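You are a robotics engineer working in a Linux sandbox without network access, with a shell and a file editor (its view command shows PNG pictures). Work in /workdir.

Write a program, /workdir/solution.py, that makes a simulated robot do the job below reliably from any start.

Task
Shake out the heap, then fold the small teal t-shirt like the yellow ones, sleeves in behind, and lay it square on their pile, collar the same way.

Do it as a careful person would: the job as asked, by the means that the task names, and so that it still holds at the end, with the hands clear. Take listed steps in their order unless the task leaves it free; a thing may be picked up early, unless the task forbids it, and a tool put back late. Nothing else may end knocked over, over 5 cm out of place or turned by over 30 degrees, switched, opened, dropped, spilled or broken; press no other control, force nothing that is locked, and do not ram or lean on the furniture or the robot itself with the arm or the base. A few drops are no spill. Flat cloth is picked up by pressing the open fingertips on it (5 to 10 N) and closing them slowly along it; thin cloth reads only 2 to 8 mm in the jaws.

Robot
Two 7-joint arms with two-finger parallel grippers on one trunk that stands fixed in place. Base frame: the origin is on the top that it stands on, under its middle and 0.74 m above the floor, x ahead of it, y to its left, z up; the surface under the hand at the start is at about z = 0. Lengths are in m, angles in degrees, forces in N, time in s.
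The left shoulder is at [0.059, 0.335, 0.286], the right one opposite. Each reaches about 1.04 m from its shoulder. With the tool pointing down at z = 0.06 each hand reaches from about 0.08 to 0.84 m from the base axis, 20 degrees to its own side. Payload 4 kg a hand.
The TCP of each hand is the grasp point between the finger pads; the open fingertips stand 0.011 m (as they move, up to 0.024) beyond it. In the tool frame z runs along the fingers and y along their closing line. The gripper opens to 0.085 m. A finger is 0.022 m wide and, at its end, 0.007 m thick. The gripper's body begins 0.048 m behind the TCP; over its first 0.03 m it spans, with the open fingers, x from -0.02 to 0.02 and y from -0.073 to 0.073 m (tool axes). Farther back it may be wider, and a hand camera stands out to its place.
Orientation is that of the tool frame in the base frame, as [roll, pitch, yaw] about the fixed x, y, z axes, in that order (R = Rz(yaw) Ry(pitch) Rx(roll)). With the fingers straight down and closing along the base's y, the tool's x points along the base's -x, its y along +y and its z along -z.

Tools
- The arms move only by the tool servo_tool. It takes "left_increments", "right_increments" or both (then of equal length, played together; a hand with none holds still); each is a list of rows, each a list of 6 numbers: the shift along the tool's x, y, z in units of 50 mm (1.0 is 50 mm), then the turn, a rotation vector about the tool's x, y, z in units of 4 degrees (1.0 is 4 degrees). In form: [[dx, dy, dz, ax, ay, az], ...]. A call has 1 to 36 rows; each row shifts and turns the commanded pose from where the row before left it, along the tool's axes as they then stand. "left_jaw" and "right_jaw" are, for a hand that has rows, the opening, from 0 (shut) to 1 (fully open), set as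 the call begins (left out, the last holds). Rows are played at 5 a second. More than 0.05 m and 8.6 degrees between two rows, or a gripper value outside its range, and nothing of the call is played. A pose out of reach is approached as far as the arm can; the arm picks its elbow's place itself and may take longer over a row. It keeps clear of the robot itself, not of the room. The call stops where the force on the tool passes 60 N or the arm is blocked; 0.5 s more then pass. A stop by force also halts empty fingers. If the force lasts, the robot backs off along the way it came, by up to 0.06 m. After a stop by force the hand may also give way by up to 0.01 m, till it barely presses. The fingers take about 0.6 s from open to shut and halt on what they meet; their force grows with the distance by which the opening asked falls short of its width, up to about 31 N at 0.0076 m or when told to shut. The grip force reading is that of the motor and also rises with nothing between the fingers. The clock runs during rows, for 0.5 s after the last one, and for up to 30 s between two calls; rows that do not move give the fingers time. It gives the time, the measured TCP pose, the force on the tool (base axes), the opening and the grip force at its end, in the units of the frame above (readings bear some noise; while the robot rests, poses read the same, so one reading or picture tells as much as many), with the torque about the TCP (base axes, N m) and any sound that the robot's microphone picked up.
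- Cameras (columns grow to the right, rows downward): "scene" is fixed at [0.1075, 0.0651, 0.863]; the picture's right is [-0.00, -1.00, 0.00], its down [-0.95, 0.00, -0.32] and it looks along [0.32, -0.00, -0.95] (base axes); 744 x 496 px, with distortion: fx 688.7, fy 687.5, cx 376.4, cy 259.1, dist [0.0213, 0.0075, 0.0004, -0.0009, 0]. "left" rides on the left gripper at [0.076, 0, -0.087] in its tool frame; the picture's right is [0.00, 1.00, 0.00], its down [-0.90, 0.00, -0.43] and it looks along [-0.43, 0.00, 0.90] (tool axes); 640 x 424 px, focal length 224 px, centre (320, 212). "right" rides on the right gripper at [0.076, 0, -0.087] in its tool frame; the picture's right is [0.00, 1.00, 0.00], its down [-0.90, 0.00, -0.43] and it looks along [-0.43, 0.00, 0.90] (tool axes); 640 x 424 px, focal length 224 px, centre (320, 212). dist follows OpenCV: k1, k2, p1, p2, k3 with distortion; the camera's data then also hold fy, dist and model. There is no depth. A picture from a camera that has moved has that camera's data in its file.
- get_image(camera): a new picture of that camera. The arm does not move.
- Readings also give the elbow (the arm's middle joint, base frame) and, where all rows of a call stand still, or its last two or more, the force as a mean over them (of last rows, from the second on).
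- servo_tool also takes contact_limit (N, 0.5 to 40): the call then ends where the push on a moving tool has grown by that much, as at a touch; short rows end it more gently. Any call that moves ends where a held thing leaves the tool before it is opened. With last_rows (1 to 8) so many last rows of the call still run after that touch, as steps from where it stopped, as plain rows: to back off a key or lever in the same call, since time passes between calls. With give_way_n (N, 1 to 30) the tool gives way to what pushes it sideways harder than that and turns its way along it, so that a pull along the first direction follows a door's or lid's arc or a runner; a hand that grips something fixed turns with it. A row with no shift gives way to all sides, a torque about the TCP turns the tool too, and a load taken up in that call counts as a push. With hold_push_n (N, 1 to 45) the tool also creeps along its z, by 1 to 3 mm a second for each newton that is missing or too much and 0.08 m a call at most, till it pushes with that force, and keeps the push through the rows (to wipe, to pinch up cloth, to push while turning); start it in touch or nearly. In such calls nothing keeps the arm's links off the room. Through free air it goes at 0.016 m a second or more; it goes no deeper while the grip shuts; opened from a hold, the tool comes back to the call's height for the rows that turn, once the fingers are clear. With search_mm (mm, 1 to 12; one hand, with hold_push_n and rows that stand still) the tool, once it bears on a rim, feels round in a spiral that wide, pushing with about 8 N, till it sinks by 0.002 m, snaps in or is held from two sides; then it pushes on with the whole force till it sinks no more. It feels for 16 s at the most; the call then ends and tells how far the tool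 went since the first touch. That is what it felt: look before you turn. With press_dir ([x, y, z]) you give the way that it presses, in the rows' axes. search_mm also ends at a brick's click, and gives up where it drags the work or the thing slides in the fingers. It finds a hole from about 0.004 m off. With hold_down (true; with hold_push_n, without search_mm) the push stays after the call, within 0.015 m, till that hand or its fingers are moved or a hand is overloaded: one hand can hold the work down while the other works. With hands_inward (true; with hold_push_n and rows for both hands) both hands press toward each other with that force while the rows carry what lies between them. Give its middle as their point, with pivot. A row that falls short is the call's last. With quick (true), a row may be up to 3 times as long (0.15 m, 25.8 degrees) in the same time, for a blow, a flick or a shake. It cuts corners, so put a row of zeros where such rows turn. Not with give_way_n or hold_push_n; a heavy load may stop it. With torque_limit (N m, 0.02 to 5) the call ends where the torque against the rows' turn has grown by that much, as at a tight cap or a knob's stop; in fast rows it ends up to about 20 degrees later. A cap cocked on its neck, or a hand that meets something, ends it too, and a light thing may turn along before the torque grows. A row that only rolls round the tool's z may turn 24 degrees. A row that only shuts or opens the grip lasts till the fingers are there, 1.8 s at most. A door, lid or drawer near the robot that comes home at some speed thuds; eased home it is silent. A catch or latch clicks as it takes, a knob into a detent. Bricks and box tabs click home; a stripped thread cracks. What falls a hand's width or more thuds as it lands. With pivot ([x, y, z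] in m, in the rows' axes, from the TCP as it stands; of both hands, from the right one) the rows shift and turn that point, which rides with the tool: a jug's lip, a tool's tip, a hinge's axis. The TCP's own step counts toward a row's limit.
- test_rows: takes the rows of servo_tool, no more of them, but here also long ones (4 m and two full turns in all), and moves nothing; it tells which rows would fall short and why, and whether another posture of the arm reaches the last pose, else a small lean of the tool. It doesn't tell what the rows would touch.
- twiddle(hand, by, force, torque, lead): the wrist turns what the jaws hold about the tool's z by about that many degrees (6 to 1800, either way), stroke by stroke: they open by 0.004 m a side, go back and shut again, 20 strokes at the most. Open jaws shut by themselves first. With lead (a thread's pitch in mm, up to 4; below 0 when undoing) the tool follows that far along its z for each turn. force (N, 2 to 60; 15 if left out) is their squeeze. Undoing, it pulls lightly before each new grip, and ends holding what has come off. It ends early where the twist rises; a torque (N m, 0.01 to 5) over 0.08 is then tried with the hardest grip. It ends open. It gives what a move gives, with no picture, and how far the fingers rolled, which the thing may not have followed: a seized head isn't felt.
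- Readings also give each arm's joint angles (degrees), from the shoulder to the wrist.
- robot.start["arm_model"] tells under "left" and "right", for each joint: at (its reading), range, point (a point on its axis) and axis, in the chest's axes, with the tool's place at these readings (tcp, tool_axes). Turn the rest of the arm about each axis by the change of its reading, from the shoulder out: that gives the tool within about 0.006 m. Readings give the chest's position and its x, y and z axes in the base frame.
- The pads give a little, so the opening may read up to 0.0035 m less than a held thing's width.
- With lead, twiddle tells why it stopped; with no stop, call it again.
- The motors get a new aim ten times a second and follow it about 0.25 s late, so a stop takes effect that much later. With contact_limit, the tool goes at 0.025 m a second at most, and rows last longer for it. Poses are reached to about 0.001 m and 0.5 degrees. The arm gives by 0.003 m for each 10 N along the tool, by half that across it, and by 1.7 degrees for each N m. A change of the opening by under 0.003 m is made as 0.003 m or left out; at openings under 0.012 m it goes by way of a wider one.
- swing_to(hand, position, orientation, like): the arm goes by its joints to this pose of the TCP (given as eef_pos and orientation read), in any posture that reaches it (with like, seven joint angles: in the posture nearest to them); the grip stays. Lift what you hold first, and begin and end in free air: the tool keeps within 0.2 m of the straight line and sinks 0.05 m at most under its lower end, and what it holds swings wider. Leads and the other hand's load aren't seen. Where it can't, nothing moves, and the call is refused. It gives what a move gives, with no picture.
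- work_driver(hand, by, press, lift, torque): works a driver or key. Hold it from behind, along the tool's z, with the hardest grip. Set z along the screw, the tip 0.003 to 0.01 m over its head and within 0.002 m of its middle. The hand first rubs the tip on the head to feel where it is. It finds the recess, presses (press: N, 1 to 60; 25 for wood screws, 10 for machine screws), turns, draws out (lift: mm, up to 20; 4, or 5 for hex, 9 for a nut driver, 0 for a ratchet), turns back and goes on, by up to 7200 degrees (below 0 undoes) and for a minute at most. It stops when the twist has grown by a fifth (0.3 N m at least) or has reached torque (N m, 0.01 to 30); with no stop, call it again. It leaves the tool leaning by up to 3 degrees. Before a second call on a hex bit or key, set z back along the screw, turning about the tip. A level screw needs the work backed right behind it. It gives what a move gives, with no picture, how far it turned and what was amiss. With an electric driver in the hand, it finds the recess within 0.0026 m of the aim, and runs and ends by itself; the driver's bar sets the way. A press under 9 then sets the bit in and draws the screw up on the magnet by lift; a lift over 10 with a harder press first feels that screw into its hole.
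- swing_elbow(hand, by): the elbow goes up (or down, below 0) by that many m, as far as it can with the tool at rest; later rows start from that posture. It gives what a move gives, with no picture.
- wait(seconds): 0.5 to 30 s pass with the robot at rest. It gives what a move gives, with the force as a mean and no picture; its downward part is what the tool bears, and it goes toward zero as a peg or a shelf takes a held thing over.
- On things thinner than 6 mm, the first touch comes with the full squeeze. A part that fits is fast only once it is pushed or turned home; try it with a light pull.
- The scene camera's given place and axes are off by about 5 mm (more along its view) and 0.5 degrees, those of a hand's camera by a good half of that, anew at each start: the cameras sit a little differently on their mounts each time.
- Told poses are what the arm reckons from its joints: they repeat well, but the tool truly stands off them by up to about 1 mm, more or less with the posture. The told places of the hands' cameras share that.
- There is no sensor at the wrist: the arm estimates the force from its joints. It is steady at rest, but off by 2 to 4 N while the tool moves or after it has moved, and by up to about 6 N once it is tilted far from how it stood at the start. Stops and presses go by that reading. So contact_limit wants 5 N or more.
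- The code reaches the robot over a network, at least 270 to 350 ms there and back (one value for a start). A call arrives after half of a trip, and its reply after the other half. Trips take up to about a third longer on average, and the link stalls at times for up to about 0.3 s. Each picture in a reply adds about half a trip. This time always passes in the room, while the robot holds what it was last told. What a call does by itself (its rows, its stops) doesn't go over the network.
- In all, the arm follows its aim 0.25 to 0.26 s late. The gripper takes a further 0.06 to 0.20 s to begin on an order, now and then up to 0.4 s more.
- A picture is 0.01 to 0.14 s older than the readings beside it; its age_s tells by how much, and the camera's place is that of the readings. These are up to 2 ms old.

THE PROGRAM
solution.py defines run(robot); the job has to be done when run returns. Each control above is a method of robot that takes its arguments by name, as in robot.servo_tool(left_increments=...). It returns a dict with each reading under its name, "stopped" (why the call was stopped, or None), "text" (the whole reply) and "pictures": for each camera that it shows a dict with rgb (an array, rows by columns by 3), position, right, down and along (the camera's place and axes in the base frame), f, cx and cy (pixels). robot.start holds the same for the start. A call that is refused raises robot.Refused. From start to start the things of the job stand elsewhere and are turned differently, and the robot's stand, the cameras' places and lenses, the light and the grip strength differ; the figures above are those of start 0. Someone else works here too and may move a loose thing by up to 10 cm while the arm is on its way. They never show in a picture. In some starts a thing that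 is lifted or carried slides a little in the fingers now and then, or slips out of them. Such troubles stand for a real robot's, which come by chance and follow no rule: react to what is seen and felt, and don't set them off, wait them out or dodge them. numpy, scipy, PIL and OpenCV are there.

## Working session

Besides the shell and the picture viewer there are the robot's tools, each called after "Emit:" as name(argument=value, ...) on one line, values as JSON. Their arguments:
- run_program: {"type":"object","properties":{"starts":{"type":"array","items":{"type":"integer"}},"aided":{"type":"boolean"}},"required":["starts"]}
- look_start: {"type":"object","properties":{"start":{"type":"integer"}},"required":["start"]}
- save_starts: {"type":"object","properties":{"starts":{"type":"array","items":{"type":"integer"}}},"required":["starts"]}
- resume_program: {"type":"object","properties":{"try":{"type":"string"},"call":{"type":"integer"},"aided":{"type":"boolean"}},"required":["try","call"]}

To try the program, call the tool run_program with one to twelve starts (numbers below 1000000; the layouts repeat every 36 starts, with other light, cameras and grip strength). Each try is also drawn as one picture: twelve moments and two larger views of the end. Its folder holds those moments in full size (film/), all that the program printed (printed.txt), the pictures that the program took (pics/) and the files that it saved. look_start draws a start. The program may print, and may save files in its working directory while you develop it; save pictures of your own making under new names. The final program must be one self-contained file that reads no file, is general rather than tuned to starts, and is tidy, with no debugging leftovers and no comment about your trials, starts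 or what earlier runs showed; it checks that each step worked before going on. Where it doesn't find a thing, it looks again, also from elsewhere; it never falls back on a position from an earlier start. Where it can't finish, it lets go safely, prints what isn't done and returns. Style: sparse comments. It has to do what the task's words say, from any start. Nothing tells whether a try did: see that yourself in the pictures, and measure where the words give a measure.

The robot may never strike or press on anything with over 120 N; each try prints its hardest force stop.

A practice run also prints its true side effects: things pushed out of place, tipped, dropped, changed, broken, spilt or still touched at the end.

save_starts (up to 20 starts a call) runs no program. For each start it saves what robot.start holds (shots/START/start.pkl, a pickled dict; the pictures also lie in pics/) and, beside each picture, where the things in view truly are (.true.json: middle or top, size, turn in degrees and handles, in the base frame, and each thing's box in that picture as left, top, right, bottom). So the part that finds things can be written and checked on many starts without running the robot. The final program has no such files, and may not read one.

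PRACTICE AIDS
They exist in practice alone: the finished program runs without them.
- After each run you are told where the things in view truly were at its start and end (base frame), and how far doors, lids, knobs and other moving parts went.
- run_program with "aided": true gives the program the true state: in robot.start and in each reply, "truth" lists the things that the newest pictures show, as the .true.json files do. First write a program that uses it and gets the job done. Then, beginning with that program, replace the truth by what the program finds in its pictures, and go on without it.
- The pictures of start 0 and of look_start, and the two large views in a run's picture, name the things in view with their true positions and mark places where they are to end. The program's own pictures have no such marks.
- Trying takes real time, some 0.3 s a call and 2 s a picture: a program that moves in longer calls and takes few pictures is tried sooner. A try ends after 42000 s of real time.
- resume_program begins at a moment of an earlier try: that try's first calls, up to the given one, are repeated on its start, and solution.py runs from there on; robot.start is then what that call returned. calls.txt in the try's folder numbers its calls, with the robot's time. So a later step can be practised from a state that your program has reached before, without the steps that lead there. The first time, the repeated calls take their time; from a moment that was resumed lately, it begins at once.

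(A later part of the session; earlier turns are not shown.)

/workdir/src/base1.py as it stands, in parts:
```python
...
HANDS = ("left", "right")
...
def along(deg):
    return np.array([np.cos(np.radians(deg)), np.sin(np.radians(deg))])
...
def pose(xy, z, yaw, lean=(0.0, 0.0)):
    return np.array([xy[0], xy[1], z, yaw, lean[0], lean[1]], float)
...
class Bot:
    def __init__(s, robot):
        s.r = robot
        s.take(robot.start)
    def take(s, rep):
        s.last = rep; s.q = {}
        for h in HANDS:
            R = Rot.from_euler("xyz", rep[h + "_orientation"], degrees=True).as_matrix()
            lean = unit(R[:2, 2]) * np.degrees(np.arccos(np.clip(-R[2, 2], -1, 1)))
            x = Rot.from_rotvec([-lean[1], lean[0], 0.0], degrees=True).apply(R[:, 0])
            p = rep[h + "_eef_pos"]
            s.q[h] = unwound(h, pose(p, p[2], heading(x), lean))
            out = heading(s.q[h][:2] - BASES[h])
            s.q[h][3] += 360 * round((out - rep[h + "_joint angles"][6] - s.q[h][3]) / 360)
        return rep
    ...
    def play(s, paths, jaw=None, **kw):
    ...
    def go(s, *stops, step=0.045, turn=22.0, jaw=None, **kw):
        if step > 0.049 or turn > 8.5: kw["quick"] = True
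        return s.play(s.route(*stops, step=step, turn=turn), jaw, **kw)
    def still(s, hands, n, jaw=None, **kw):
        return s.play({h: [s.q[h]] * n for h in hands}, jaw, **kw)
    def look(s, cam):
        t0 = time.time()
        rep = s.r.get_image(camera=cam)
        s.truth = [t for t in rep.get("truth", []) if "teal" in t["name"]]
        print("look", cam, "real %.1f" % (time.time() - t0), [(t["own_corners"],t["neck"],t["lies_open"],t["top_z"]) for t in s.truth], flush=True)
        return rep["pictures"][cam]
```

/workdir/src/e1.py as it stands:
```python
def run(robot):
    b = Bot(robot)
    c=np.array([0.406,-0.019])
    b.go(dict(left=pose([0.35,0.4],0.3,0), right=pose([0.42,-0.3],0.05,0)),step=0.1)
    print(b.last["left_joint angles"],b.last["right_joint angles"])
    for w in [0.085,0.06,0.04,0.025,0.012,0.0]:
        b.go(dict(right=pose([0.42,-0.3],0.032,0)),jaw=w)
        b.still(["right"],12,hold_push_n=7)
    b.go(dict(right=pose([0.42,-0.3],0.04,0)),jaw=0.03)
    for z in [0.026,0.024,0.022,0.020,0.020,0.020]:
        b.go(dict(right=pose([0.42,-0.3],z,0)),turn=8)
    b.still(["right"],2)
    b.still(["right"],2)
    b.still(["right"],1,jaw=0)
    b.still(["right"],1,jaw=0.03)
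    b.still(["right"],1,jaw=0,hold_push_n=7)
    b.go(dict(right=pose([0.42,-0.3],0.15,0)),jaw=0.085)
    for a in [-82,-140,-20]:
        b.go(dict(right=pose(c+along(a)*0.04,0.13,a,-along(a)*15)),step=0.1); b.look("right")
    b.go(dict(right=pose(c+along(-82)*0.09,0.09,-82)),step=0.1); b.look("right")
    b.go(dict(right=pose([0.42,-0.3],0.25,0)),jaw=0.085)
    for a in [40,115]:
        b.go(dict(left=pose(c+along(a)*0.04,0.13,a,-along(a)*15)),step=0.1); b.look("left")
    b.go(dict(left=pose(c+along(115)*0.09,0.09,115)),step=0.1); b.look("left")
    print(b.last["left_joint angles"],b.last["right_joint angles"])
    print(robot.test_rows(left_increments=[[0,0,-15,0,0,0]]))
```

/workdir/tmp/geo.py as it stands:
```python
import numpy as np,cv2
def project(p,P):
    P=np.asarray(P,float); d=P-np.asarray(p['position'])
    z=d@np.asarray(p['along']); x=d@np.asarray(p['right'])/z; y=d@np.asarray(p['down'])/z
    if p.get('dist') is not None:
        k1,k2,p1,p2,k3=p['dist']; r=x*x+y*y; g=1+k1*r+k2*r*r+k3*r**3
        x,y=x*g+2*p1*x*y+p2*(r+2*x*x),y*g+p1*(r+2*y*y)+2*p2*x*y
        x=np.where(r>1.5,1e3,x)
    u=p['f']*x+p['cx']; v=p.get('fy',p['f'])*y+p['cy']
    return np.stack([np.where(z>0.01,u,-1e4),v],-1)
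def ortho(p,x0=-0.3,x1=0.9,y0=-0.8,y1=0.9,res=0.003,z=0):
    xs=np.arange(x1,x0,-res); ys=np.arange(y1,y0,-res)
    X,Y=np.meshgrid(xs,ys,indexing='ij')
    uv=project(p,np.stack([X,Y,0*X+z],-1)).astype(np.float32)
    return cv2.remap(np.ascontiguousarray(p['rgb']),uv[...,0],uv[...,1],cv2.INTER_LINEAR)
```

View /workdir/tmp/a.jpg

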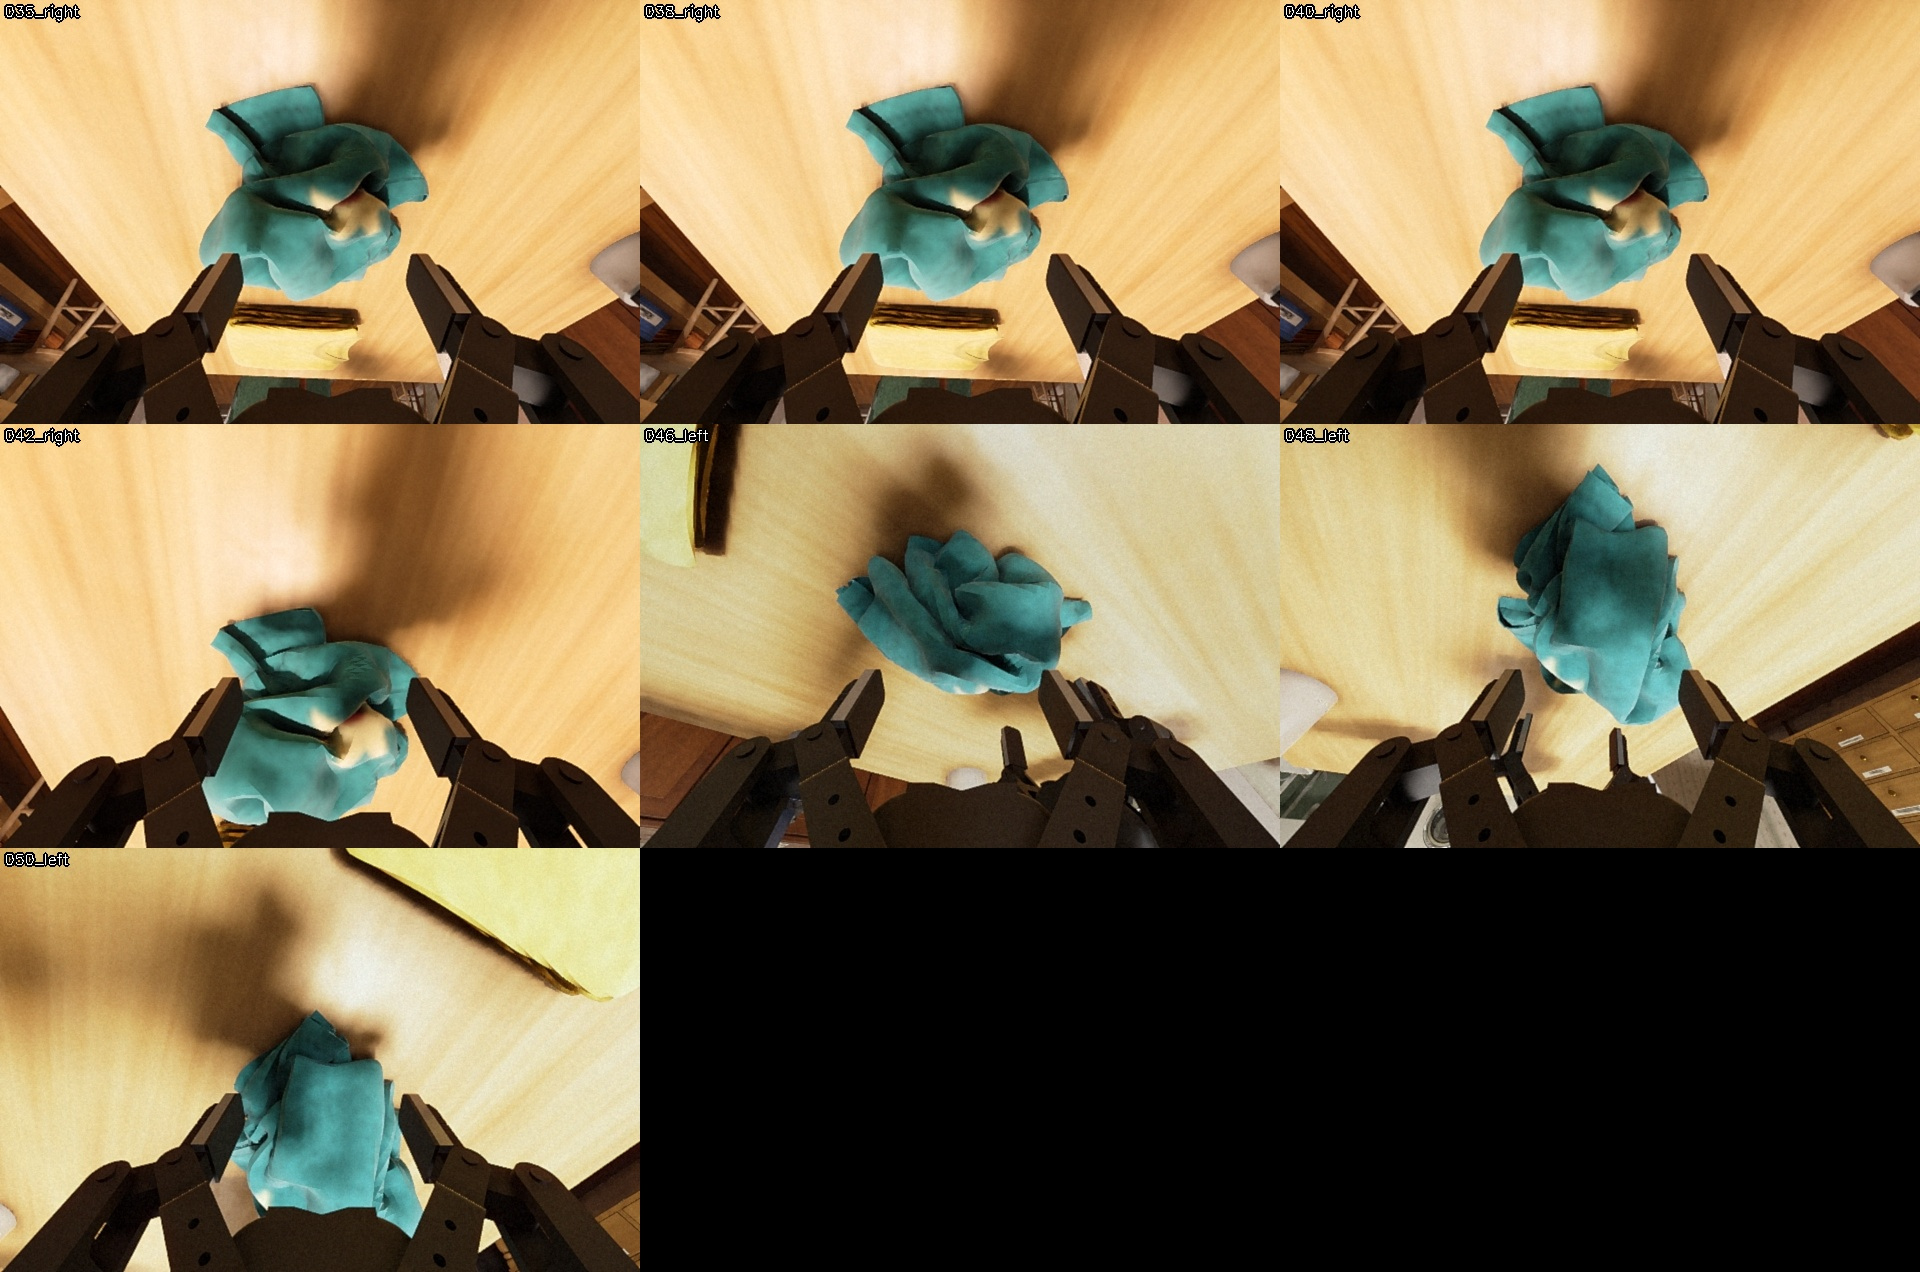

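```bash
cd /workdir; python3 - <<'E'
s=open('src/base1.py').read()
s=s.replace('''out - rep[h + "_joint angles"][6] -''','''out - s.spin[h] * rep[h + "_joint angles"][6] -''')
s=s.replace('''        s.r = robot
''','''        s.r = robot; s.spin = {"left": 1, "right": -1}
''')
open('src/base1.py','w').write(s)
s=open('src/e1.py').read()
s=s.replace('''    print(robot.test_rows(left_increments=[[0,0,-15,0,0,0]]))''','')
open('src/e1.py','w').write(s)
E
cat src/base1.py src/e1.py > solution.py
```

```text
(no output)
```

Emit:
run_program(starts=[0,36,72,108], aided=true)

```text
start 0: the program ran to its end; ended at 76 s after 41 calls; force stops 0; side effects: none; picture: runs/007_start0/film.png
truly, at the start (base frame, m): small teal t-shirt middle [0.406, -0.019, 0.031], its own corners (two of the hem, then the upper outer ends) [[0.439, -0.012, 0.008], [0.415, -0.002, 0.001], [0.36, 0.074, 0.001], [0.42, -0.122, 0.002]], the middle of its top edge [0.361, -0.03, 0.002], 21% lying open; folded yellow t-shirt middle [0.414, 0.267, 0.031], turned 88.0 degrees; folded yellow t-shirt middle [0.415, 0.277, 0.01], turned 86.0 degrees
truly, at the end (base frame, m): small teal t-shirt middle [0.407, -0.02, 0.03], its own corners (two of the hem, then the upper outer ends) [[0.439, -0.012, 0.008], [0.415, -0.002, 0.001], [0.36, 0.074, 0.001], [0.42, -0.122, 0.002]], the middle of its top edge [0.361, -0.03, 0.002], 22% lying open; folded yellow t-shirt middle [0.414, 0.267, 0.031], turned 88.0 degrees; folded yellow t-shirt middle [0.415, 0.277, 0.01], turned 86.0 degrees
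.2, 0.4] w0.0853 g0.1 r:[0.42, -0.3017, 0.0235] F[-0.3, -0.6, 5.5] w0.0 g25.1
servo 3 t 50.5 real 1  l:[0.3503, 0.4003, 0.2989] F[-0.4, -0.1, 0.4] w0.0853 g0.1 r:[0.4202, -0.3004, 0.1476] F[0.3, 0.9, -1.4] w0.0853 g0.0
servo 5 t 52.8 real 1  l:[0.3503, 0.4003, 0.299] F[-0.4, 0.0, 0.5] w0.0853 g0.0 r:[0.4109, -0.0579, 0.1295] F[-1.1, -0.6, -0.4] w0.0853 g0.1
look right real 0.9 [([[0.439, -0.012, 0.008], [0.415, -0.002, 0.001], [0.36, 0.074, 0.001], [0.42, -0.122, 0.002]], [0.361, -0.03, 0.002], 0.21, 0.101)]
servo 16 t 57.9 real 3  l:[0.3503, 0.4003, 0.299] F[-0.4, 0.0, 0.5] w0.0853 g0.1 r:[0.3753, -0.0443, 0.1306] F[0.9, -0.1, 1.1] w0.0853 g0.0
look right real 1.1 [([[0.439, -0.012, 0.008], [0.415, -0.002, 0.001], [0.36, 0.074, 0.001], [0.42, -0.122, 0.002]], [0.361, -0.03, 0.002], 0.21, 0.101)]
servo 13 t 62.5 real 3  l:[0.3503, 0.4004, 0.299] F[-0.4, 0.1, 0.4] w0.0853 g0.1 r:[0.4433, -0.0331, 0.1299] F[0.0, -1.3, 0.7] w0.0853 g0.0
look right real 0.7 [([[0.439, -0.012, 0.008], [0.415, -0.002, 0.001], [0.36, 0.074, 0.001], [0.42, -0.122, 0.002]], [0.361, -0.03, 0.002], 0.21, 0.101)]
servo 4 t 64.9 real 5  l:[0.3503, 0.4003, 0.299] F[-0.3, 0.1, 0.5] w0.0853 g0.1 r:[0.4191, -0.109, 0.0899] F[-0.1, 0.9, 1.2] w0.0853 g0.1
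look right real 2.3 [([[0.439, -0.012, 0.008], [0.415, -0.002, 0.001], [0.36, 0.074, 0.001], [0.42, -0.122, 0.002]], [0.361, -0.03, 0.002], 0.22, 0.099)]
servo 6 t 67.6 real 3  l:[0.3503, 0.4004, 0.299] F[-0.4, 0.1, 0.5] w0.0853 g0.0 r:[0.4195, -0.2991, 0.2512] F[0.2, 0.1, 0.2] w0.0853 g0.1
servo 5 t 70.8 real 2  l:[0.4373, 0.0078, 0.1302] F[0.4, 1.1, 1.6] w0.0853 g0.1 r:[0.4194, -0.2985, 0.2505] F[0.7, 0.0, 0.0] w0.0853 g0.2
look left real 1.1 [([[0.439, -0.012, 0.008], [0.415, -0.002, 0.001], [0.36, 0.074, 0.001], [0.42, -0.122, 0.002]], [0.361, -0.03, 0.002], 0.22, 0.099)]
servo 4 t 73.9 real 1  l:[0.3879, 0.0164, 0.1291] F[0.3, 0.8, -0.7] w0.0853 g0.0 r:[0.4194, -0.2986, 0.2506] F[0.7, -0.1, 0.1] w0.0853 g0.1
look left real 0.7 [([[0.439, -0.012, 0.008], [0.415, -0.002, 0.001], [0.36, 0.074, 0.001], [0.42, -0.122, 0.002]], [0.361, -0.03, 0.002], 0.22, 0.099)]
servo 1 t 75.8 real 1  l:[0.3685, 0.0631, 0.0903] F[0.7, 1.4, -1.2] w0.0853 g0.1 r:[0.4194, -0.2986, 0.2506] F[0.7, -0.1, 0.0] w0.0853 g0.1
look left real 0.7 [([[0.439, -0.012, 0.008], [0.415, -0.002, 0.001], [0.36, 0.074, 0.001], [0.42, -0.122, 0.002]], [0.361, -0.03, 0.002], 0.22, 0.099)]
[77.7, 40.6, 55.8, 112.8, -44.0, 50.8, -113.1] [19.0, 10.6, 16.8, 106.0, -3.3, 63.7, -0.9]

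start 36: the program ran to its end; ended at 79 s after 41 calls; force stops 0; side effects: none; picture: runs/007_start36/film.png
truly, at the start (base frame, m): small teal t-shirt middle [0.406, -0.019, 0.031], its own corners (two of the hem, then the upper outer ends) [[0.439, -0.012, 0.008], [0.415, -0.002, 0.001], [0.36, 0.074, 0.001], [0.42, -0.122, 0.002]], the middle of its top edge [0.361, -0.03, 0.002], 21% lying open; folded yellow t-shirt middle [0.413, 0.267, 0.031], turned 88.0 degrees; folded yellow t-shirt middle [0.415, 0.277, 0.01], turned 86.0 degrees
truly, at the end (base frame, m): small teal t-shirt middle [0.407, -0.019, 0.03], its own corners (two of the hem, then the upper outer ends) [[0.439, -0.012, 0.008], [0.415, -0.002, 0.001], [0.36, 0.074, 0.001], [0.42, -0.122, 0.002]], the middle of its top edge [0.361, -0.03, 0.002], 21% lying open; folded yellow t-shirt middle [0.413, 0.267, 0.031], turned 88.0 degrees; folded yellow t-shirt middle [0.415, 0.277, 0.01], turned 86.0 degrees
0.0, 0.0] w0.0852 g0.0 r:[0.4209, -0.2991, 0.0246] F[-1.7, 0.3, 2.6] w0.0 g19.8
servo 3 t 52.1 real 1  l:[0.3502, 0.4, 0.2993] F[-0.5, 0.0, -0.1] w0.0852 g0.1 r:[0.4199, -0.3004, 0.1496] F[-0.9, -1.2, 0.6] w0.0852 g0.0
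servo 5 t 55.3 real 2  l:[0.3501, 0.4, 0.2994] F[-0.5, -0.1, -0.1] w0.0852 g0.1 r:[0.4108, -0.0591, 0.1294] F[-1.1, 0.0, 0.5] w0.0852 g0.1
look right real 1.1 [([[0.439, -0.012, 0.008], [0.415, -0.002, 0.001], [0.36, 0.074, 0.001], [0.42, -0.122, 0.002]], [0.361, -0.03, 0.002], 0.21, 0.101)]
servo 16 t 60.5 real 3  l:[0.3501, 0.4, 0.2994] F[-0.5, 0.0, 0.0] w0.0852 g0.1 r:[0.3759, -0.0441, 0.1296] F[0.0, -1.7, -0.3] w0.0852 g0.1
look right real 1.1 [([[0.439, -0.012, 0.008], [0.415, -0.002, 0.001], [0.36, 0.074, 0.001], [0.42, -0.122, 0.002]], [0.361, -0.03, 0.002], 0.21, 0.101)]
servo 13 t 64.8 real 2  l:[0.3501, 0.4, 0.2993] F[-0.5, 0.0, 0.2] w0.0852 g0.1 r:[0.4436, -0.0325, 0.1304] F[-2.0, -1.1, 0.2] w0.0852 g0.1
look right real 0.7 [([[0.439, -0.012, 0.008], [0.415, -0.002, 0.001], [0.36, 0.074, 0.001], [0.42, -0.122, 0.002]], [0.361, -0.03, 0.002], 0.21, 0.101)]
servo 4 t 67.7 real 8  l:[0.3501, 0.4, 0.2994] F[-0.3, 0.0, 0.0] w0.0852 g0.1 r:[0.4186, -0.1079, 0.0889] F[-0.4, -0.7, -0.7] w0.0852 g0.1
look right real 1.7 [([[0.439, -0.012, 0.008], [0.415, -0.002, 0.001], [0.36, 0.074, 0.001], [0.42, -0.122, 0.002]], [0.361, -0.03, 0.002], 0.21, 0.098)]
servo 6 t 70.5 real 1  l:[0.3501, 0.4, 0.2994] F[-0.6, 0.0, 0.0] w0.0852 g0.0 r:[0.4195, -0.3013, 0.2506] F[-1.0, 1.3, -2.0] w0.0852 g0.2
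servo 5 t 73.6 real 2  l:[0.438, 0.0079, 0.1316] F[-2.0, 1.6, -0.2] w0.0852 g0.0 r:[0.4197, -0.3007, 0.25] F[-1.1, 1.0, -1.3] w0.0852 g0.0
look left real 1.0 [([[0.439, -0.012, 0.008], [0.415, -0.002, 0.001], [0.36, 0.074, 0.001], [0.42, -0.122, 0.002]], [0.361, -0.03, 0.002], 0.21, 0.098)]
servo 4 t 76.7 real 1  l:[0.3881, 0.0157, 0.1287] F[0.0, 1.0, 0.4] w0.0852 g0.1 r:[0.4197, -0.3008, 0.2501] F[-1.1, 1.1, -1.4] w0.0852 g0.0
look left real 0.6 [([[0.439, -0.012, 0.008], [0.415, -0.002, 0.001], [0.36, 0.074, 0.001], [0.42, -0.122, 0.002]], [0.361, -0.03, 0.002], 0.21, 0.098)]
servo 1 t 78.3 real 1  l:[0.3678, 0.0626, 0.0905] F[1.9, -1.1, -1.7] w0.0852 g0.0 r:[0.4197, -0.3007, 0.2501] F[-1.0, 0.9, -1.4] w0.0852 g0.1
look left real 0.6 [([[0.439, -0.012, 0.008], [0.415, -0.002, 0.001], [0.36, 0.074, 0.001], [0.42, -0.122, 0.002]], [0.361, -0.03, 0.002], 0.21, 0.098)]
[74.1, 37.6, 49.1, 113.1, -39.3, 47.1, -117.6] [15.6, 10.7, 13.4, 105.8, -2.9, 63.8, -1.4]

start 72: the program ran to its end; ended at 73 s after 41 calls; force stops 0; side effects: none; picture: runs/007_start72/film.png
truly, at the start (base frame, m): small teal t-shirt middle [0.406, -0.019, 0.031], its own corners (two of the hem, then the upper outer ends) [[0.439, -0.012, 0.008], [0.415, -0.002, 0.001], [0.36, 0.074, 0.001], [0.42, -0.122, 0.002]], the middle of its top edge [0.361, -0.03, 0.002], 21% lying open; folded yellow t-shirt middle [0.413, 0.267, 0.031], turned 88.0 degrees; folded yellow t-shirt middle [0.415, 0.277, 0.01], turned 86.0 degrees
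truly, at the end (base frame, m): small teal t-shirt middle [0.407, -0.019, 0.03], its own corners (two of the hem, then the upper outer ends) [[0.439, -0.012, 0.008], [0.415, -0.002, 0.001], [0.36, 0.074, 0.001], [0.42, -0.122, 0.002]], the middle of its top edge [0.361, -0.03, 0.002], 21% lying open; folded yellow t-shirt middle [0.413, 0.267, 0.031], turned 88.0 degrees; folded yellow t-shirt middle [0.415, 0.277, 0.01], turned 86.0 degrees
.3002] F[0.9, 0.1, 0.9] w0.0851 g0.1 r:[0.4209, -0.2992, 0.0245] F[0.1, -0.6, 2.2] w0.0 g18.8
servo 3 t 48.1 real 1  l:[0.3505, 0.3999, 0.3001] F[0.7, -0.1, 1.0] w0.0851 g0.1 r:[0.4204, -0.3005, 0.1484] F[0.1, 0.0, -2.7] w0.0851 g0.0
servo 5 t 50.6 real 1  l:[0.3504, 0.4002, 0.3002] F[0.7, 0.0, 1.0] w0.0851 g0.1 r:[0.4107, -0.0578, 0.1298] F[0.2, 0.7, -1.1] w0.0851 g0.0
look right real 1.0 [([[0.439, -0.012, 0.008], [0.415, -0.002, 0.001], [0.36, 0.074, 0.001], [0.42, -0.122, 0.002]], [0.361, -0.03, 0.002], 0.21, 0.101)]
servo 16 t 55.5 real 3  l:[0.3504, 0.4, 0.3002] F[0.7, 0.1, 1.0] w0.0851 g0.0 r:[0.3757, -0.0457, 0.1304] F[0.3, 0.0, -1.5] w0.0851 g0.1
look right real 0.7 [([[0.439, -0.012, 0.008], [0.415, -0.002, 0.001], [0.36, 0.074, 0.001], [0.42, -0.122, 0.002]], [0.361, -0.03, 0.002], 0.21, 0.101)]
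servo 13 t 60.4 real 3  l:[0.3504, 0.4, 0.3002] F[0.7, 0.0, 1.0] w0.0851 g0.1 r:[0.4435, -0.0334, 0.1294] F[0.3, 0.3, 0.7] w0.0851 g0.0
look right real 0.6 [([[0.439, -0.012, 0.008], [0.415, -0.002, 0.001], [0.36, 0.074, 0.001], [0.42, -0.122, 0.002]], [0.361, -0.03, 0.002], 0.21, 0.101)]
servo 4 t 62.5 real 5  l:[0.3504, 0.4, 0.3002] F[0.7, 0.1, 0.9] w0.0851 g0.1 r:[0.418, -0.1086, 0.0909] F[-1.2, 0.8, -1.2] w0.0851 g0.0
look right real 2.1 [([[0.439, -0.012, 0.008], [0.415, -0.002, 0.001], [0.36, 0.074, 0.001], [0.42, -0.122, 0.002]], [0.361, -0.03, 0.002], 0.22, 0.098)]
servo 6 t 65.8 real 3  l:[0.3504, 0.4, 0.3002] F[0.5, 0.0, 1.1] w0.0851 g0.1 r:[0.4211, -0.2979, 0.2502] F[0.7, 0.1, -0.4] w0.0851 g0.1
servo 5 t 68.4 real 1  l:[0.4359, 0.0051, 0.1295] F[-0.4, 0.8, 0.7] w0.0851 g0.1 r:[0.421, -0.2984, 0.2502] F[0.1, 0.2, -0.2] w0.0851 g0.0
look left real 1.1 [([[0.439, -0.012, 0.008], [0.415, -0.002, 0.001], [0.36, 0.074, 0.001], [0.42, -0.122, 0.002]], [0.361, -0.03, 0.002], 0.21, 0.098)]
servo 4 t 70.5 real 1  l:[0.3892, 0.0194, 0.131] F[0.2, 0.5, 1.3] w0.0851 g0.1 r:[0.4211, -0.2981, 0.25] F[0.1, 0.2, -0.4] w0.0851 g0.1
look left real 0.6 [([[0.439, -0.012, 0.008], [0.415, -0.002, 0.001], [0.36, 0.074, 0.001], [0.42, -0.122, 0.002]], [0.361, -0.03, 0.002], 0.21, 0.098)]
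servo 1 t 72.1 real 1  l:[0.3686, 0.0617, 0.0901] F[-0.3, -0.2, 1.7] w0.0851 g0.0 r:[0.4211, -0.2981, 0.2501] F[0.2, 0.1, -0.2] w0.0851 g0.0
look left real 0.6 [([[0.439, -0.012, 0.008], [0.415, -0.002, 0.001], [0.36, 0.074, 0.001], [0.42, -0.122, 0.002]], [0.361, -0.03, 0.002], 0.21, 0.098)]
[75.3, 38.8, 50.9, 112.2, -39.8, 48.6, -117.1] [17.8, 11.0, 15.3, 105.6, -3.0, 63.9, -1.7]

start 108: the program ran to its end; ended at 77 s after 41 calls; force stops 0; side effects: none; picture: runs/007_start108/film.png
truly, at the start (base frame, m): small teal t-shirt middle [0.406, -0.019, 0.031], its own corners (two of the hem, then the upper outer ends) [[0.439, -0.012, 0.008], [0.415, -0.002, 0.001], [0.36, 0.074, 0.001], [0.42, -0.122, 0.002]], the middle of its top edge [0.361, -0.03, 0.002], 21% lying open; folded yellow t-shirt middle [0.414, 0.267, 0.031], turned 88.0 degrees; folded yellow t-shirt middle [0.415, 0.277, 0.01], turned 86.0 degrees
truly, at the end (base frame, m): small teal t-shirt middle [0.407, -0.02, 0.03], its own corners (two of the hem, then the upper outer ends) [[0.439, -0.012, 0.008], [0.415, -0.002, 0.001], [0.36, 0.074, 0.001], [0.42, -0.122, 0.002]], the middle of its top edge [0.361, -0.03, 0.002], 21% lying open; folded yellow t-shirt middle [0.414, 0.267, 0.031], turned 88.0 degrees; folded yellow t-shirt middle [0.415, 0.277, 0.01], turned 86.0 degrees
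6] w0.0853 g0.0 r:[0.4218, -0.3005, 0.024] F[0.3, 0.0, 1.3] w0.0 g18.2
servo 3 t 52.1 real 1  l:[0.3507, 0.3995, 0.2997] F[-1.6, 0.5, 0.6] w0.0853 g0.1 r:[0.4199, -0.2999, 0.15] F[2.1, 0.3, -0.2] w0.0848 g0.0
servo 5 t 54.4 real 1  l:[0.3506, 0.3995, 0.2998] F[-1.6, 0.5, 0.7] w0.0853 g0.0 r:[0.4113, -0.0578, 0.1303] F[-0.2, -2.1, 2.3] w0.0848 g0.0
look right real 1.0 [([[0.439, -0.012, 0.008], [0.415, -0.002, 0.001], [0.36, 0.074, 0.001], [0.42, -0.122, 0.002]], [0.361, -0.03, 0.002], 0.21, 0.101)]
servo 16 t 59.4 real 3  l:[0.3506, 0.3995, 0.2998] F[-1.5, 0.6, 0.6] w0.0853 g0.0 r:[0.3747, -0.0452, 0.1306] F[1.0, -0.3, 0.1] w0.0848 g0.1
look right real 0.7 [([[0.439, -0.012, 0.008], [0.415, -0.002, 0.001], [0.36, 0.074, 0.001], [0.42, -0.122, 0.002]], [0.361, -0.03, 0.002], 0.21, 0.101)]
servo 13 t 64.3 real 3  l:[0.3506, 0.3995, 0.2998] F[-1.6, 0.5, 0.6] w0.0853 g0.2 r:[0.4447, -0.0341, 0.1292] F[-0.6, -0.7, 1.2] w0.0848 g0.1
look right real 0.7 [([[0.439, -0.012, 0.008], [0.415, -0.002, 0.001], [0.36, 0.074, 0.001], [0.42, -0.122, 0.002]], [0.361, -0.03, 0.002], 0.21, 0.101)]
servo 4 t 67.3 real 8  l:[0.3506, 0.3995, 0.2998] F[-1.5, 0.6, 0.7] w0.0853 g0.0 r:[0.4179, -0.107, 0.0906] F[-0.3, -1.3, 0.1] w0.0848 g0.1
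look right real 1.1 [([[0.439, -0.012, 0.008], [0.415, -0.002, 0.001], [0.36, 0.074, 0.001], [0.42, -0.122, 0.002]], [0.361, -0.03, 0.002], 0.21, 0.099)]
servo 6 t 70.0 real 1  l:[0.3506, 0.3995, 0.2998] F[-1.5, 0.6, 0.7] w0.0853 g0.0 r:[0.4193, -0.301, 0.2504] F[0.6, 1.2, 0.0] w0.0848 g0.1
servo 5 t 72.3 real 1  l:[0.4371, 0.0052, 0.1311] F[-2.0, -1.4, -0.4] w0.0853 g0.1 r:[0.4196, -0.3004, 0.2498] F[0.6, 1.2, -0.5] w0.0848 g0.0
look left real 0.9 [([[0.439, -0.012, 0.008], [0.415, -0.002, 0.001], [0.36, 0.074, 0.001], [0.42, -0.122, 0.002]], [0.361, -0.03, 0.002], 0.21, 0.099)]
servo 4 t 74.5 real 1  l:[0.3898, 0.0184, 0.1307] F[-1.3, 0.4, 0.9] w0.0853 g0.1 r:[0.4197, -0.3004, 0.2496] F[0.6, 1.6, -0.8] w0.0848 g0.1
look left real 0.7 [([[0.439, -0.012, 0.008], [0.415, -0.002, 0.001], [0.36, 0.074, 0.001], [0.42, -0.122, 0.002]], [0.361, -0.03, 0.002], 0.21, 0.099)]
servo 1 t 76.2 real 1  l:[0.3674, 0.0642, 0.0903] F[-1.8, -0.2, 1.4] w0.0853 g0.2 r:[0.4197, -0.3005, 0.2497] F[0.6, 1.5, -0.7] w0.0848 g0.1
look left real 0.6 [([[0.439, -0.012, 0.008], [0.415, -0.002, 0.001], [0.36, 0.074, 0.001], [0.42, -0.122, 0.002]], [0.361, -0.03, 0.002], 0.21, 0.099)]
[76.5, 39.6, 53.5, 112.8, -42.0, 49.6, -114.5] [17.9, 10.5, 16.1, 106.3, -3.5, 63.4, -0.4]
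```

```bash
cd /workdir; ls -l --time-style=full-iso runs/*/printed.txt runs/*/solution.py; d=$(ls -d runs/*|tail -1); sed 's/l:.* r:/r:/' $d/printed.txt | cut -c1-200|head -30
```

```text
-rw-r--r-- 1 agent agent 8418 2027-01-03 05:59:27.484951493 +0000 runs/004_start0/printed.txt
-rw-r--r-- 1 agent agent 3569 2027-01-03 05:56:17.442488824 +0000 runs/004_start0/solution.py
-rw-r--r-- 1 agent agent 5130 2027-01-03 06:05:09.616936128 +0000 runs/005_start0/printed.txt
-rw-r--r-- 1 agent agent 3655 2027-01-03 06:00:44.753366923 +0000 runs/005_start0/solution.py
-rw-r--r-- 1 agent agent 8414 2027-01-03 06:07:26.439497655 +0000 runs/006_start0/printed.txt
-rw-r--r-- 1 agent agent 5441 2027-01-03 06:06:41.137317078 +0000 runs/006_start0/solution.py
-rw-r--r-- 1 agent agent 6005 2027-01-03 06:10:07.924922732 +0000 runs/007_start0/printed.txt
-rw-r--r-- 1 agent agent 5427 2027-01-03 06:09:08.175008111 +0000 runs/007_start0/solution.py
-rw-r--r-- 1 agent agent 6001 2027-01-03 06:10:09.272922671 +0000 runs/007_start108/printed.txt
-rw-r--r-- 1 agent agent 5427 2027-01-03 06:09:09.085107985 +0000 runs/007_start108/solution.py
-rw-r--r-- 1 agent agent 5985 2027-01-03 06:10:11.296922580 +0000 runs/007_start36/printed.txt
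-rw-r--r-- 1 agent agent 5427 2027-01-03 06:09:07.441980418 +0000 runs/007_start36/solution.py
-rw-r--r-- 1 agent agent 6112 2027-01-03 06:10:07.100922769 +0000 runs/007_start72/printed.txt
-rw-r--r-- 1 agent agent 5427 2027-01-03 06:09:07.838562762 +0000 runs/007_start72/solution.py
servo 10 t 3.1 real 2  r:[0.4192, -0.301, 0.0498] F[0.7, 0.4, -0.2] w0.0851 g0.1
[-34.5, 0.4, -20.6, 107.5, 0.1, 72.0, 13.4] [29.9, 35.8, 35.7, 122.9, -38.8, 33.2, 33.9]
servo 1 t 4.1 real 1  r:[0.4203, -0.2991, 0.0322] F[0.1, -2.3, 0.3] w0.0851 g0.1
servo 12 t 7.3 real 2  r:[0.4204, -0.2988, 0.0115] F[-1.3, -0.5, 7.9] w0.0856 g0.6
servo 1 t 8.8 real 1  r:[0.4199, -0.3006, 0.0294] F[-0.5, -1.1, -0.9] w0.0601 g0.1
servo 12 t 12.0 real 2  r:[0.4192, -0.3005, 0.0194] F[-1.3, -0.4, 6.2] w0.0605 g1.1
servo 1 t 13.4 real 1  r:[0.4206, -0.3, 0.03] F[0.6, -0.1, -1.6] w0.04 g0.2
servo 12 t 16.6 real 3  r:[0.4202, -0.3002, 0.0232] F[-1.0, 1.3, 8.0] w0.0405 g0.6
servo 1 t 18.1 real 1  r:[0.4205, -0.2997, 0.0294] F[0.9, -0.9, -0.6] w0.0253 g0.0
servo 12 t 21.3 real 2  r:[0.4198, -0.2996, 0.0247] F[-0.9, 0.0, 7.5] w0.0253 g0.1
servo 1 t 22.7 real 1  r:[0.4203, -0.3, 0.029] F[0.3, -0.4, -1.3] w0.0123 g0.0
servo 12 t 25.9 real 2  r:[0.4204, -0.3004, 0.0249] F[-1.3, 0.0, 8.7] w0.0123 g0.0
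servo 1 t 27.4 real 1  r:[0.42, -0.3004, 0.0301] F[1.1, -1.6, -0.9] w0.0 g18.3
servo 12 t 30.6 real 2  r:[0.4202, -0.3008, 0.0247] F[-0.3, -0.1, 5.6] w0.0 g18.2
servo 1 t 32.1 real 1  r:[0.4199, -0.299, 0.0377] F[0.1, 0.5, -2.2] w0.0299 g0.0
servo 1 t 33.2 real 1  r:[0.4187, -0.3003, 0.0252] F[-0.1, -0.3, -0.6] w0.0299 g0.0
servo 1 t 34.2 real 1  r:[0.4212, -0.3, 0.0246] F[0.3, -0.9, -1.7] w0.0299 g0.0
servo 1 t 35.2 real 1  r:[0.421, -0.2998, 0.0243] F[1.0, -1.7, 2.8] w0.0299 g0.1
servo 1 t 36.1 real 1  r:[0.4209, -0.3001, 0.0242] F[0.2, -1.4, 12.9] w0.0304 g0.8
servo 1 t 37.7 real 1  r:[0.4208, -0.3007, 0.0236] F[-1.2, -1.6, 24.3] w0.0328 g4.1
servo 1 t 39.5 real 1  r:[0.4208, -0.3005, 0.0231] F[-0.9, -2.4, 31.4] w0.0356 g6.8
servo 2 t 40.8 real 1  r:[0.4207, -0.2996, 0.0243] F[-1.2, -2.2, 31.6] w0.0255 g3.7
servo 2 t 42.5 real 1 stopped in row 2 (right hand): the held thing left the tool; the commanded pose is now the measured one r:[0.4206, -0.2994, 0.0245] F[0.5, -1.6, -1.0] w0.0253 g0.1 stopped in row
servo 1 t 43.7 real 1  r:[0.4212, -0.2993, 0.0245] F[0.3, -1.5, 7.2] w0.0 g16.8
servo 1 t 45.3 real 1  r:[0.4209, -0.2993, 0.0243] F[0.2, -0.4, 0.5] w0.0299 g0.1
servo 1 t 46.7 real 1  r:[0.4209, -0.2992, 0.0245] F[0.1, -0.6, 2.2] w0.0 g18.8
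servo 3 t 48.1 real 1  r:[0.4204, -0.3005, 0.1484] F[0.1, 0.0, -2.7] w0.0851 g0.0
servo 5 t 50.6 real 1  r:[0.4107, -0.0578, 0.1298] F[0.2, 0.7, -1.1] w0.0851 g0.0
look right real 1.0 [([[0.439, -0.012, 0.008], [0.415, -0.002, 0.001], [0.36, 0.074, 0.001], [0.42, -0.122, 0.002]], [0.361, -0.03, 0.002], 0.21, 0.101)]
servo 16 t 55.5 real 3  r:[0.3757, -0.0457, 0.1304] F[0.3, 0.0, -1.5] w0.0851 g0.1
```

```bash
cd /workdir; cat >> tmp/geo.py <<'E'
import json
def load(f):
    p=json.load(open(f[:-4]+'.json')); p['rgb']=cv2.imread(f)[:,:,::-1].copy(); return p
def grid(o,x1,y1,res,step=0.05):
    o=o[:,:,::-1].copy()
    for x in np.arange(-1,1,step):
        v=int(round((x1-x)/res))
        if 0<=v<o.shape[0]: o[v,::4]=255; cv2.putText(o,'%.2f'%x,(2,v-2),0,.4,(0,0,0),1)
        u=int(round((y1-x)/res))
        if 0<=u<o.shape[1]: o[::4,u]=255; cv2.putText(o,'%.2f'%x,(u+2,12),0,.4,(0,0,0),1)
    return o
E
cat > tmp/a.py <<'E'
from geo import *
import glob
fs=sorted(glob.glob('runs/007_start0/pics/*.png'))
ims=[]
for f in [fs[2],fs[3],fs[4],fs[8]]:
    o=grid(ortho(load(f),.28,.54,-.16,.12,.0005,0.003),.54,.12,.0005)
    for p in [[0.439, -0.012], [0.415, -0.002], [0.36, 0.074], [0.42, -0.122],[0.361, -0.03]]: cv2.circle(o,(int((.12-p[1])/.0005),int((.54-p[0])/.0005)),4,(0,0,255),-1)
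    ims.append(o)
cv2.imwrite('tmp/a.jpg',np.vstack([np.hstack(ims[:2]),np.hstack(ims[2:])]))
E
python3 tmp/a.py
```

```text
(no output)
```

View /workdir/tmp/a.jpg

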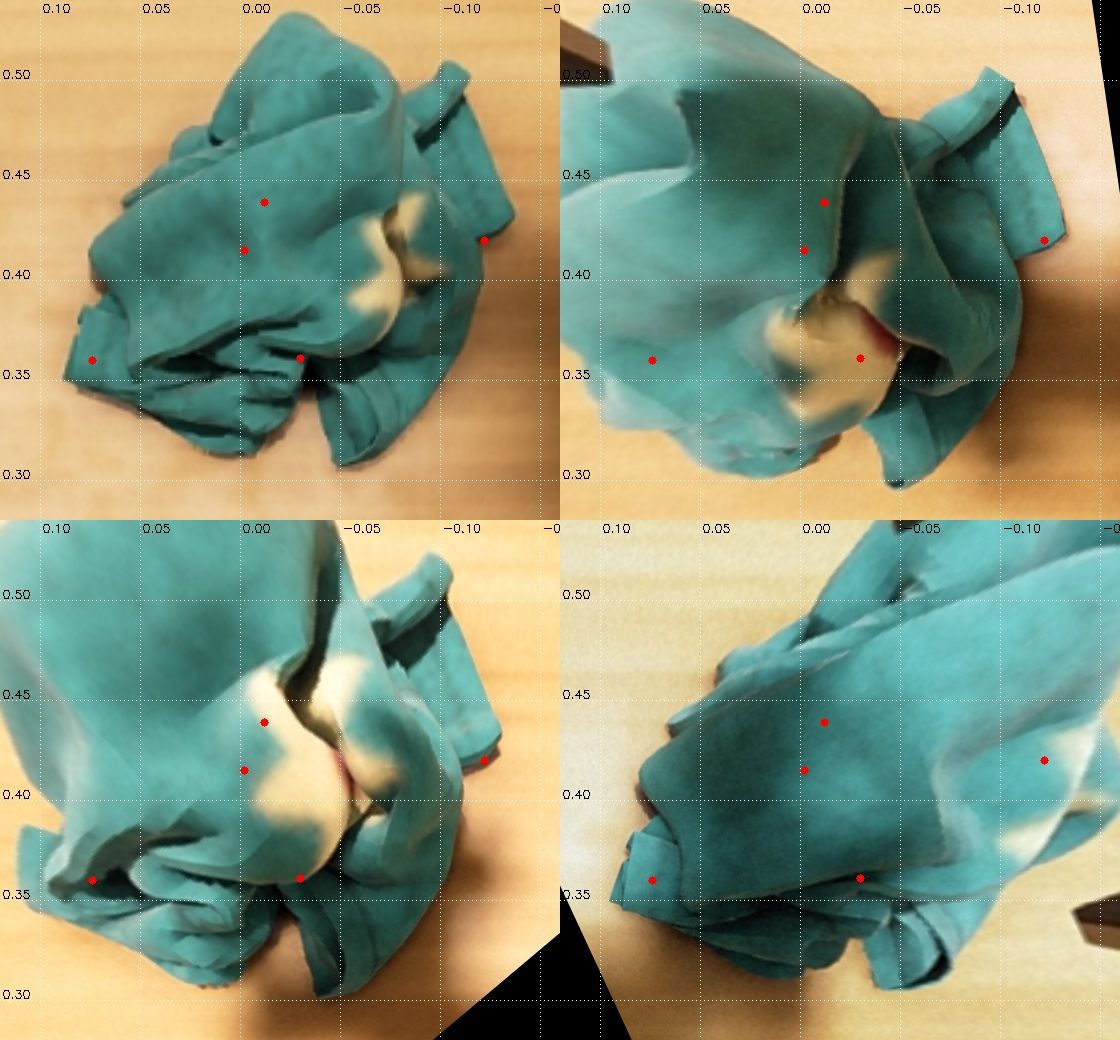

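```bash
cd /workdir; cat > src/dev.py <<'E'
import os, re, builtins
_LOG = open("log.txt", "w")
def print(*a, **k):
    builtins.print(*a, file=_LOG, flush=True)
def variant():
    m = re.search(r"start(\d+)", os.getcwd())
    if m: return int(m.group(1)) // 36
    for k in range(100):
        try:
            os.mkdir(f"/tmp/var_{k}"); return k
        except FileExistsError: pass
E
cat > src/e1.py <<'E'
def tipz(w): return float(np.interp(w,[0,.025,.04,.06,.085],[.0249,.0247,.0232,.0194,.0115]))
def run(robot):
    b = Bot(robot); v=variant()
    w=[0.03,0.05][v%2]; hold=(v//2)%2; lean=[0,12][(v//4)%2]
    builtins.print(os.getcwd(),v,w,hold,lean)
    P=dict(left=np.array([0.362,0.083]),right=np.array([0.447,-0.117])); Y=dict(left=95,right=-68)
    def at(z): return {h:pose(P[h],z,Y[h],-along(Y[h])*lean) for h in HANDS}
    b.go({h:pose(P[h]+along(Y[h])*0.05,0.2,Y[h]) for h in HANDS},jaw=w,step=0.1)
    b.go(at(0.06),at(tipz(w)+0.003),turn=8)
    b.still(HANDS,4,hold_push_n=7)
    if hold: b.still(HANDS,1,jaw=0,hold_push_n=7)
    else: b.still(HANDS,1,jaw=0)
    b.look("left");b.look("right")
    def pair(x,yc,sep,z,ln=30): return dict(left=pose([x,yc+sep/2],z,90,[0,-ln]),right=pose([x,yc-sep/2],z,-90,[0,ln]))
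    b.go(pair(0.4,-0.03,0.28,0.15,15),pair(0.4,-0.1,0.40,0.48),turn=8)
    b.look("scene")
    for sep in np.arange(0.43,0.6,0.02):
        b.go(pair(0.4,-0.1,sep,0.48),turn=8)
        if b.last["right_contact_force"][1]-b.last["left_contact_force"][1]>8: break
    b.look("scene")
    sep-=0.015
    paths={h:[] for h in HANDS}
    for dz in ([-.1,-.1,0,0]*2 if v%2 else []):
        for h,q in pair(0.4,-0.1,sep,0.48+dz).items(): paths[h].append(q)
    for dx in ([] if v%2 else [.06,.06,-.06,-.06,.06,.06,-.06,-.06,0]):
        for h,q in pair(0.4+dx,-0.1,sep,0.48).items(): paths[h].append(q)
    b.play(paths,quick=True)
    b.look("scene");b.look("left")
    b.go(pair(0.2,-0.08,sep,0.46),pair(0.66,-0.08,sep,0.04),turn=8)
    b.look("scene")
    b.still(HANDS,1,jaw=0.04)
    b.go(pair(0.6,-0.08,sep+.1,0.3),step=0.1)
    b.look("scene")
    for k in range(4): b.still(HANDS,3)
E
cat src/base1.py src/dev.py src/e1.py > solution.py; rm -rf /tmp/var_*
```

```text
(no output)
```

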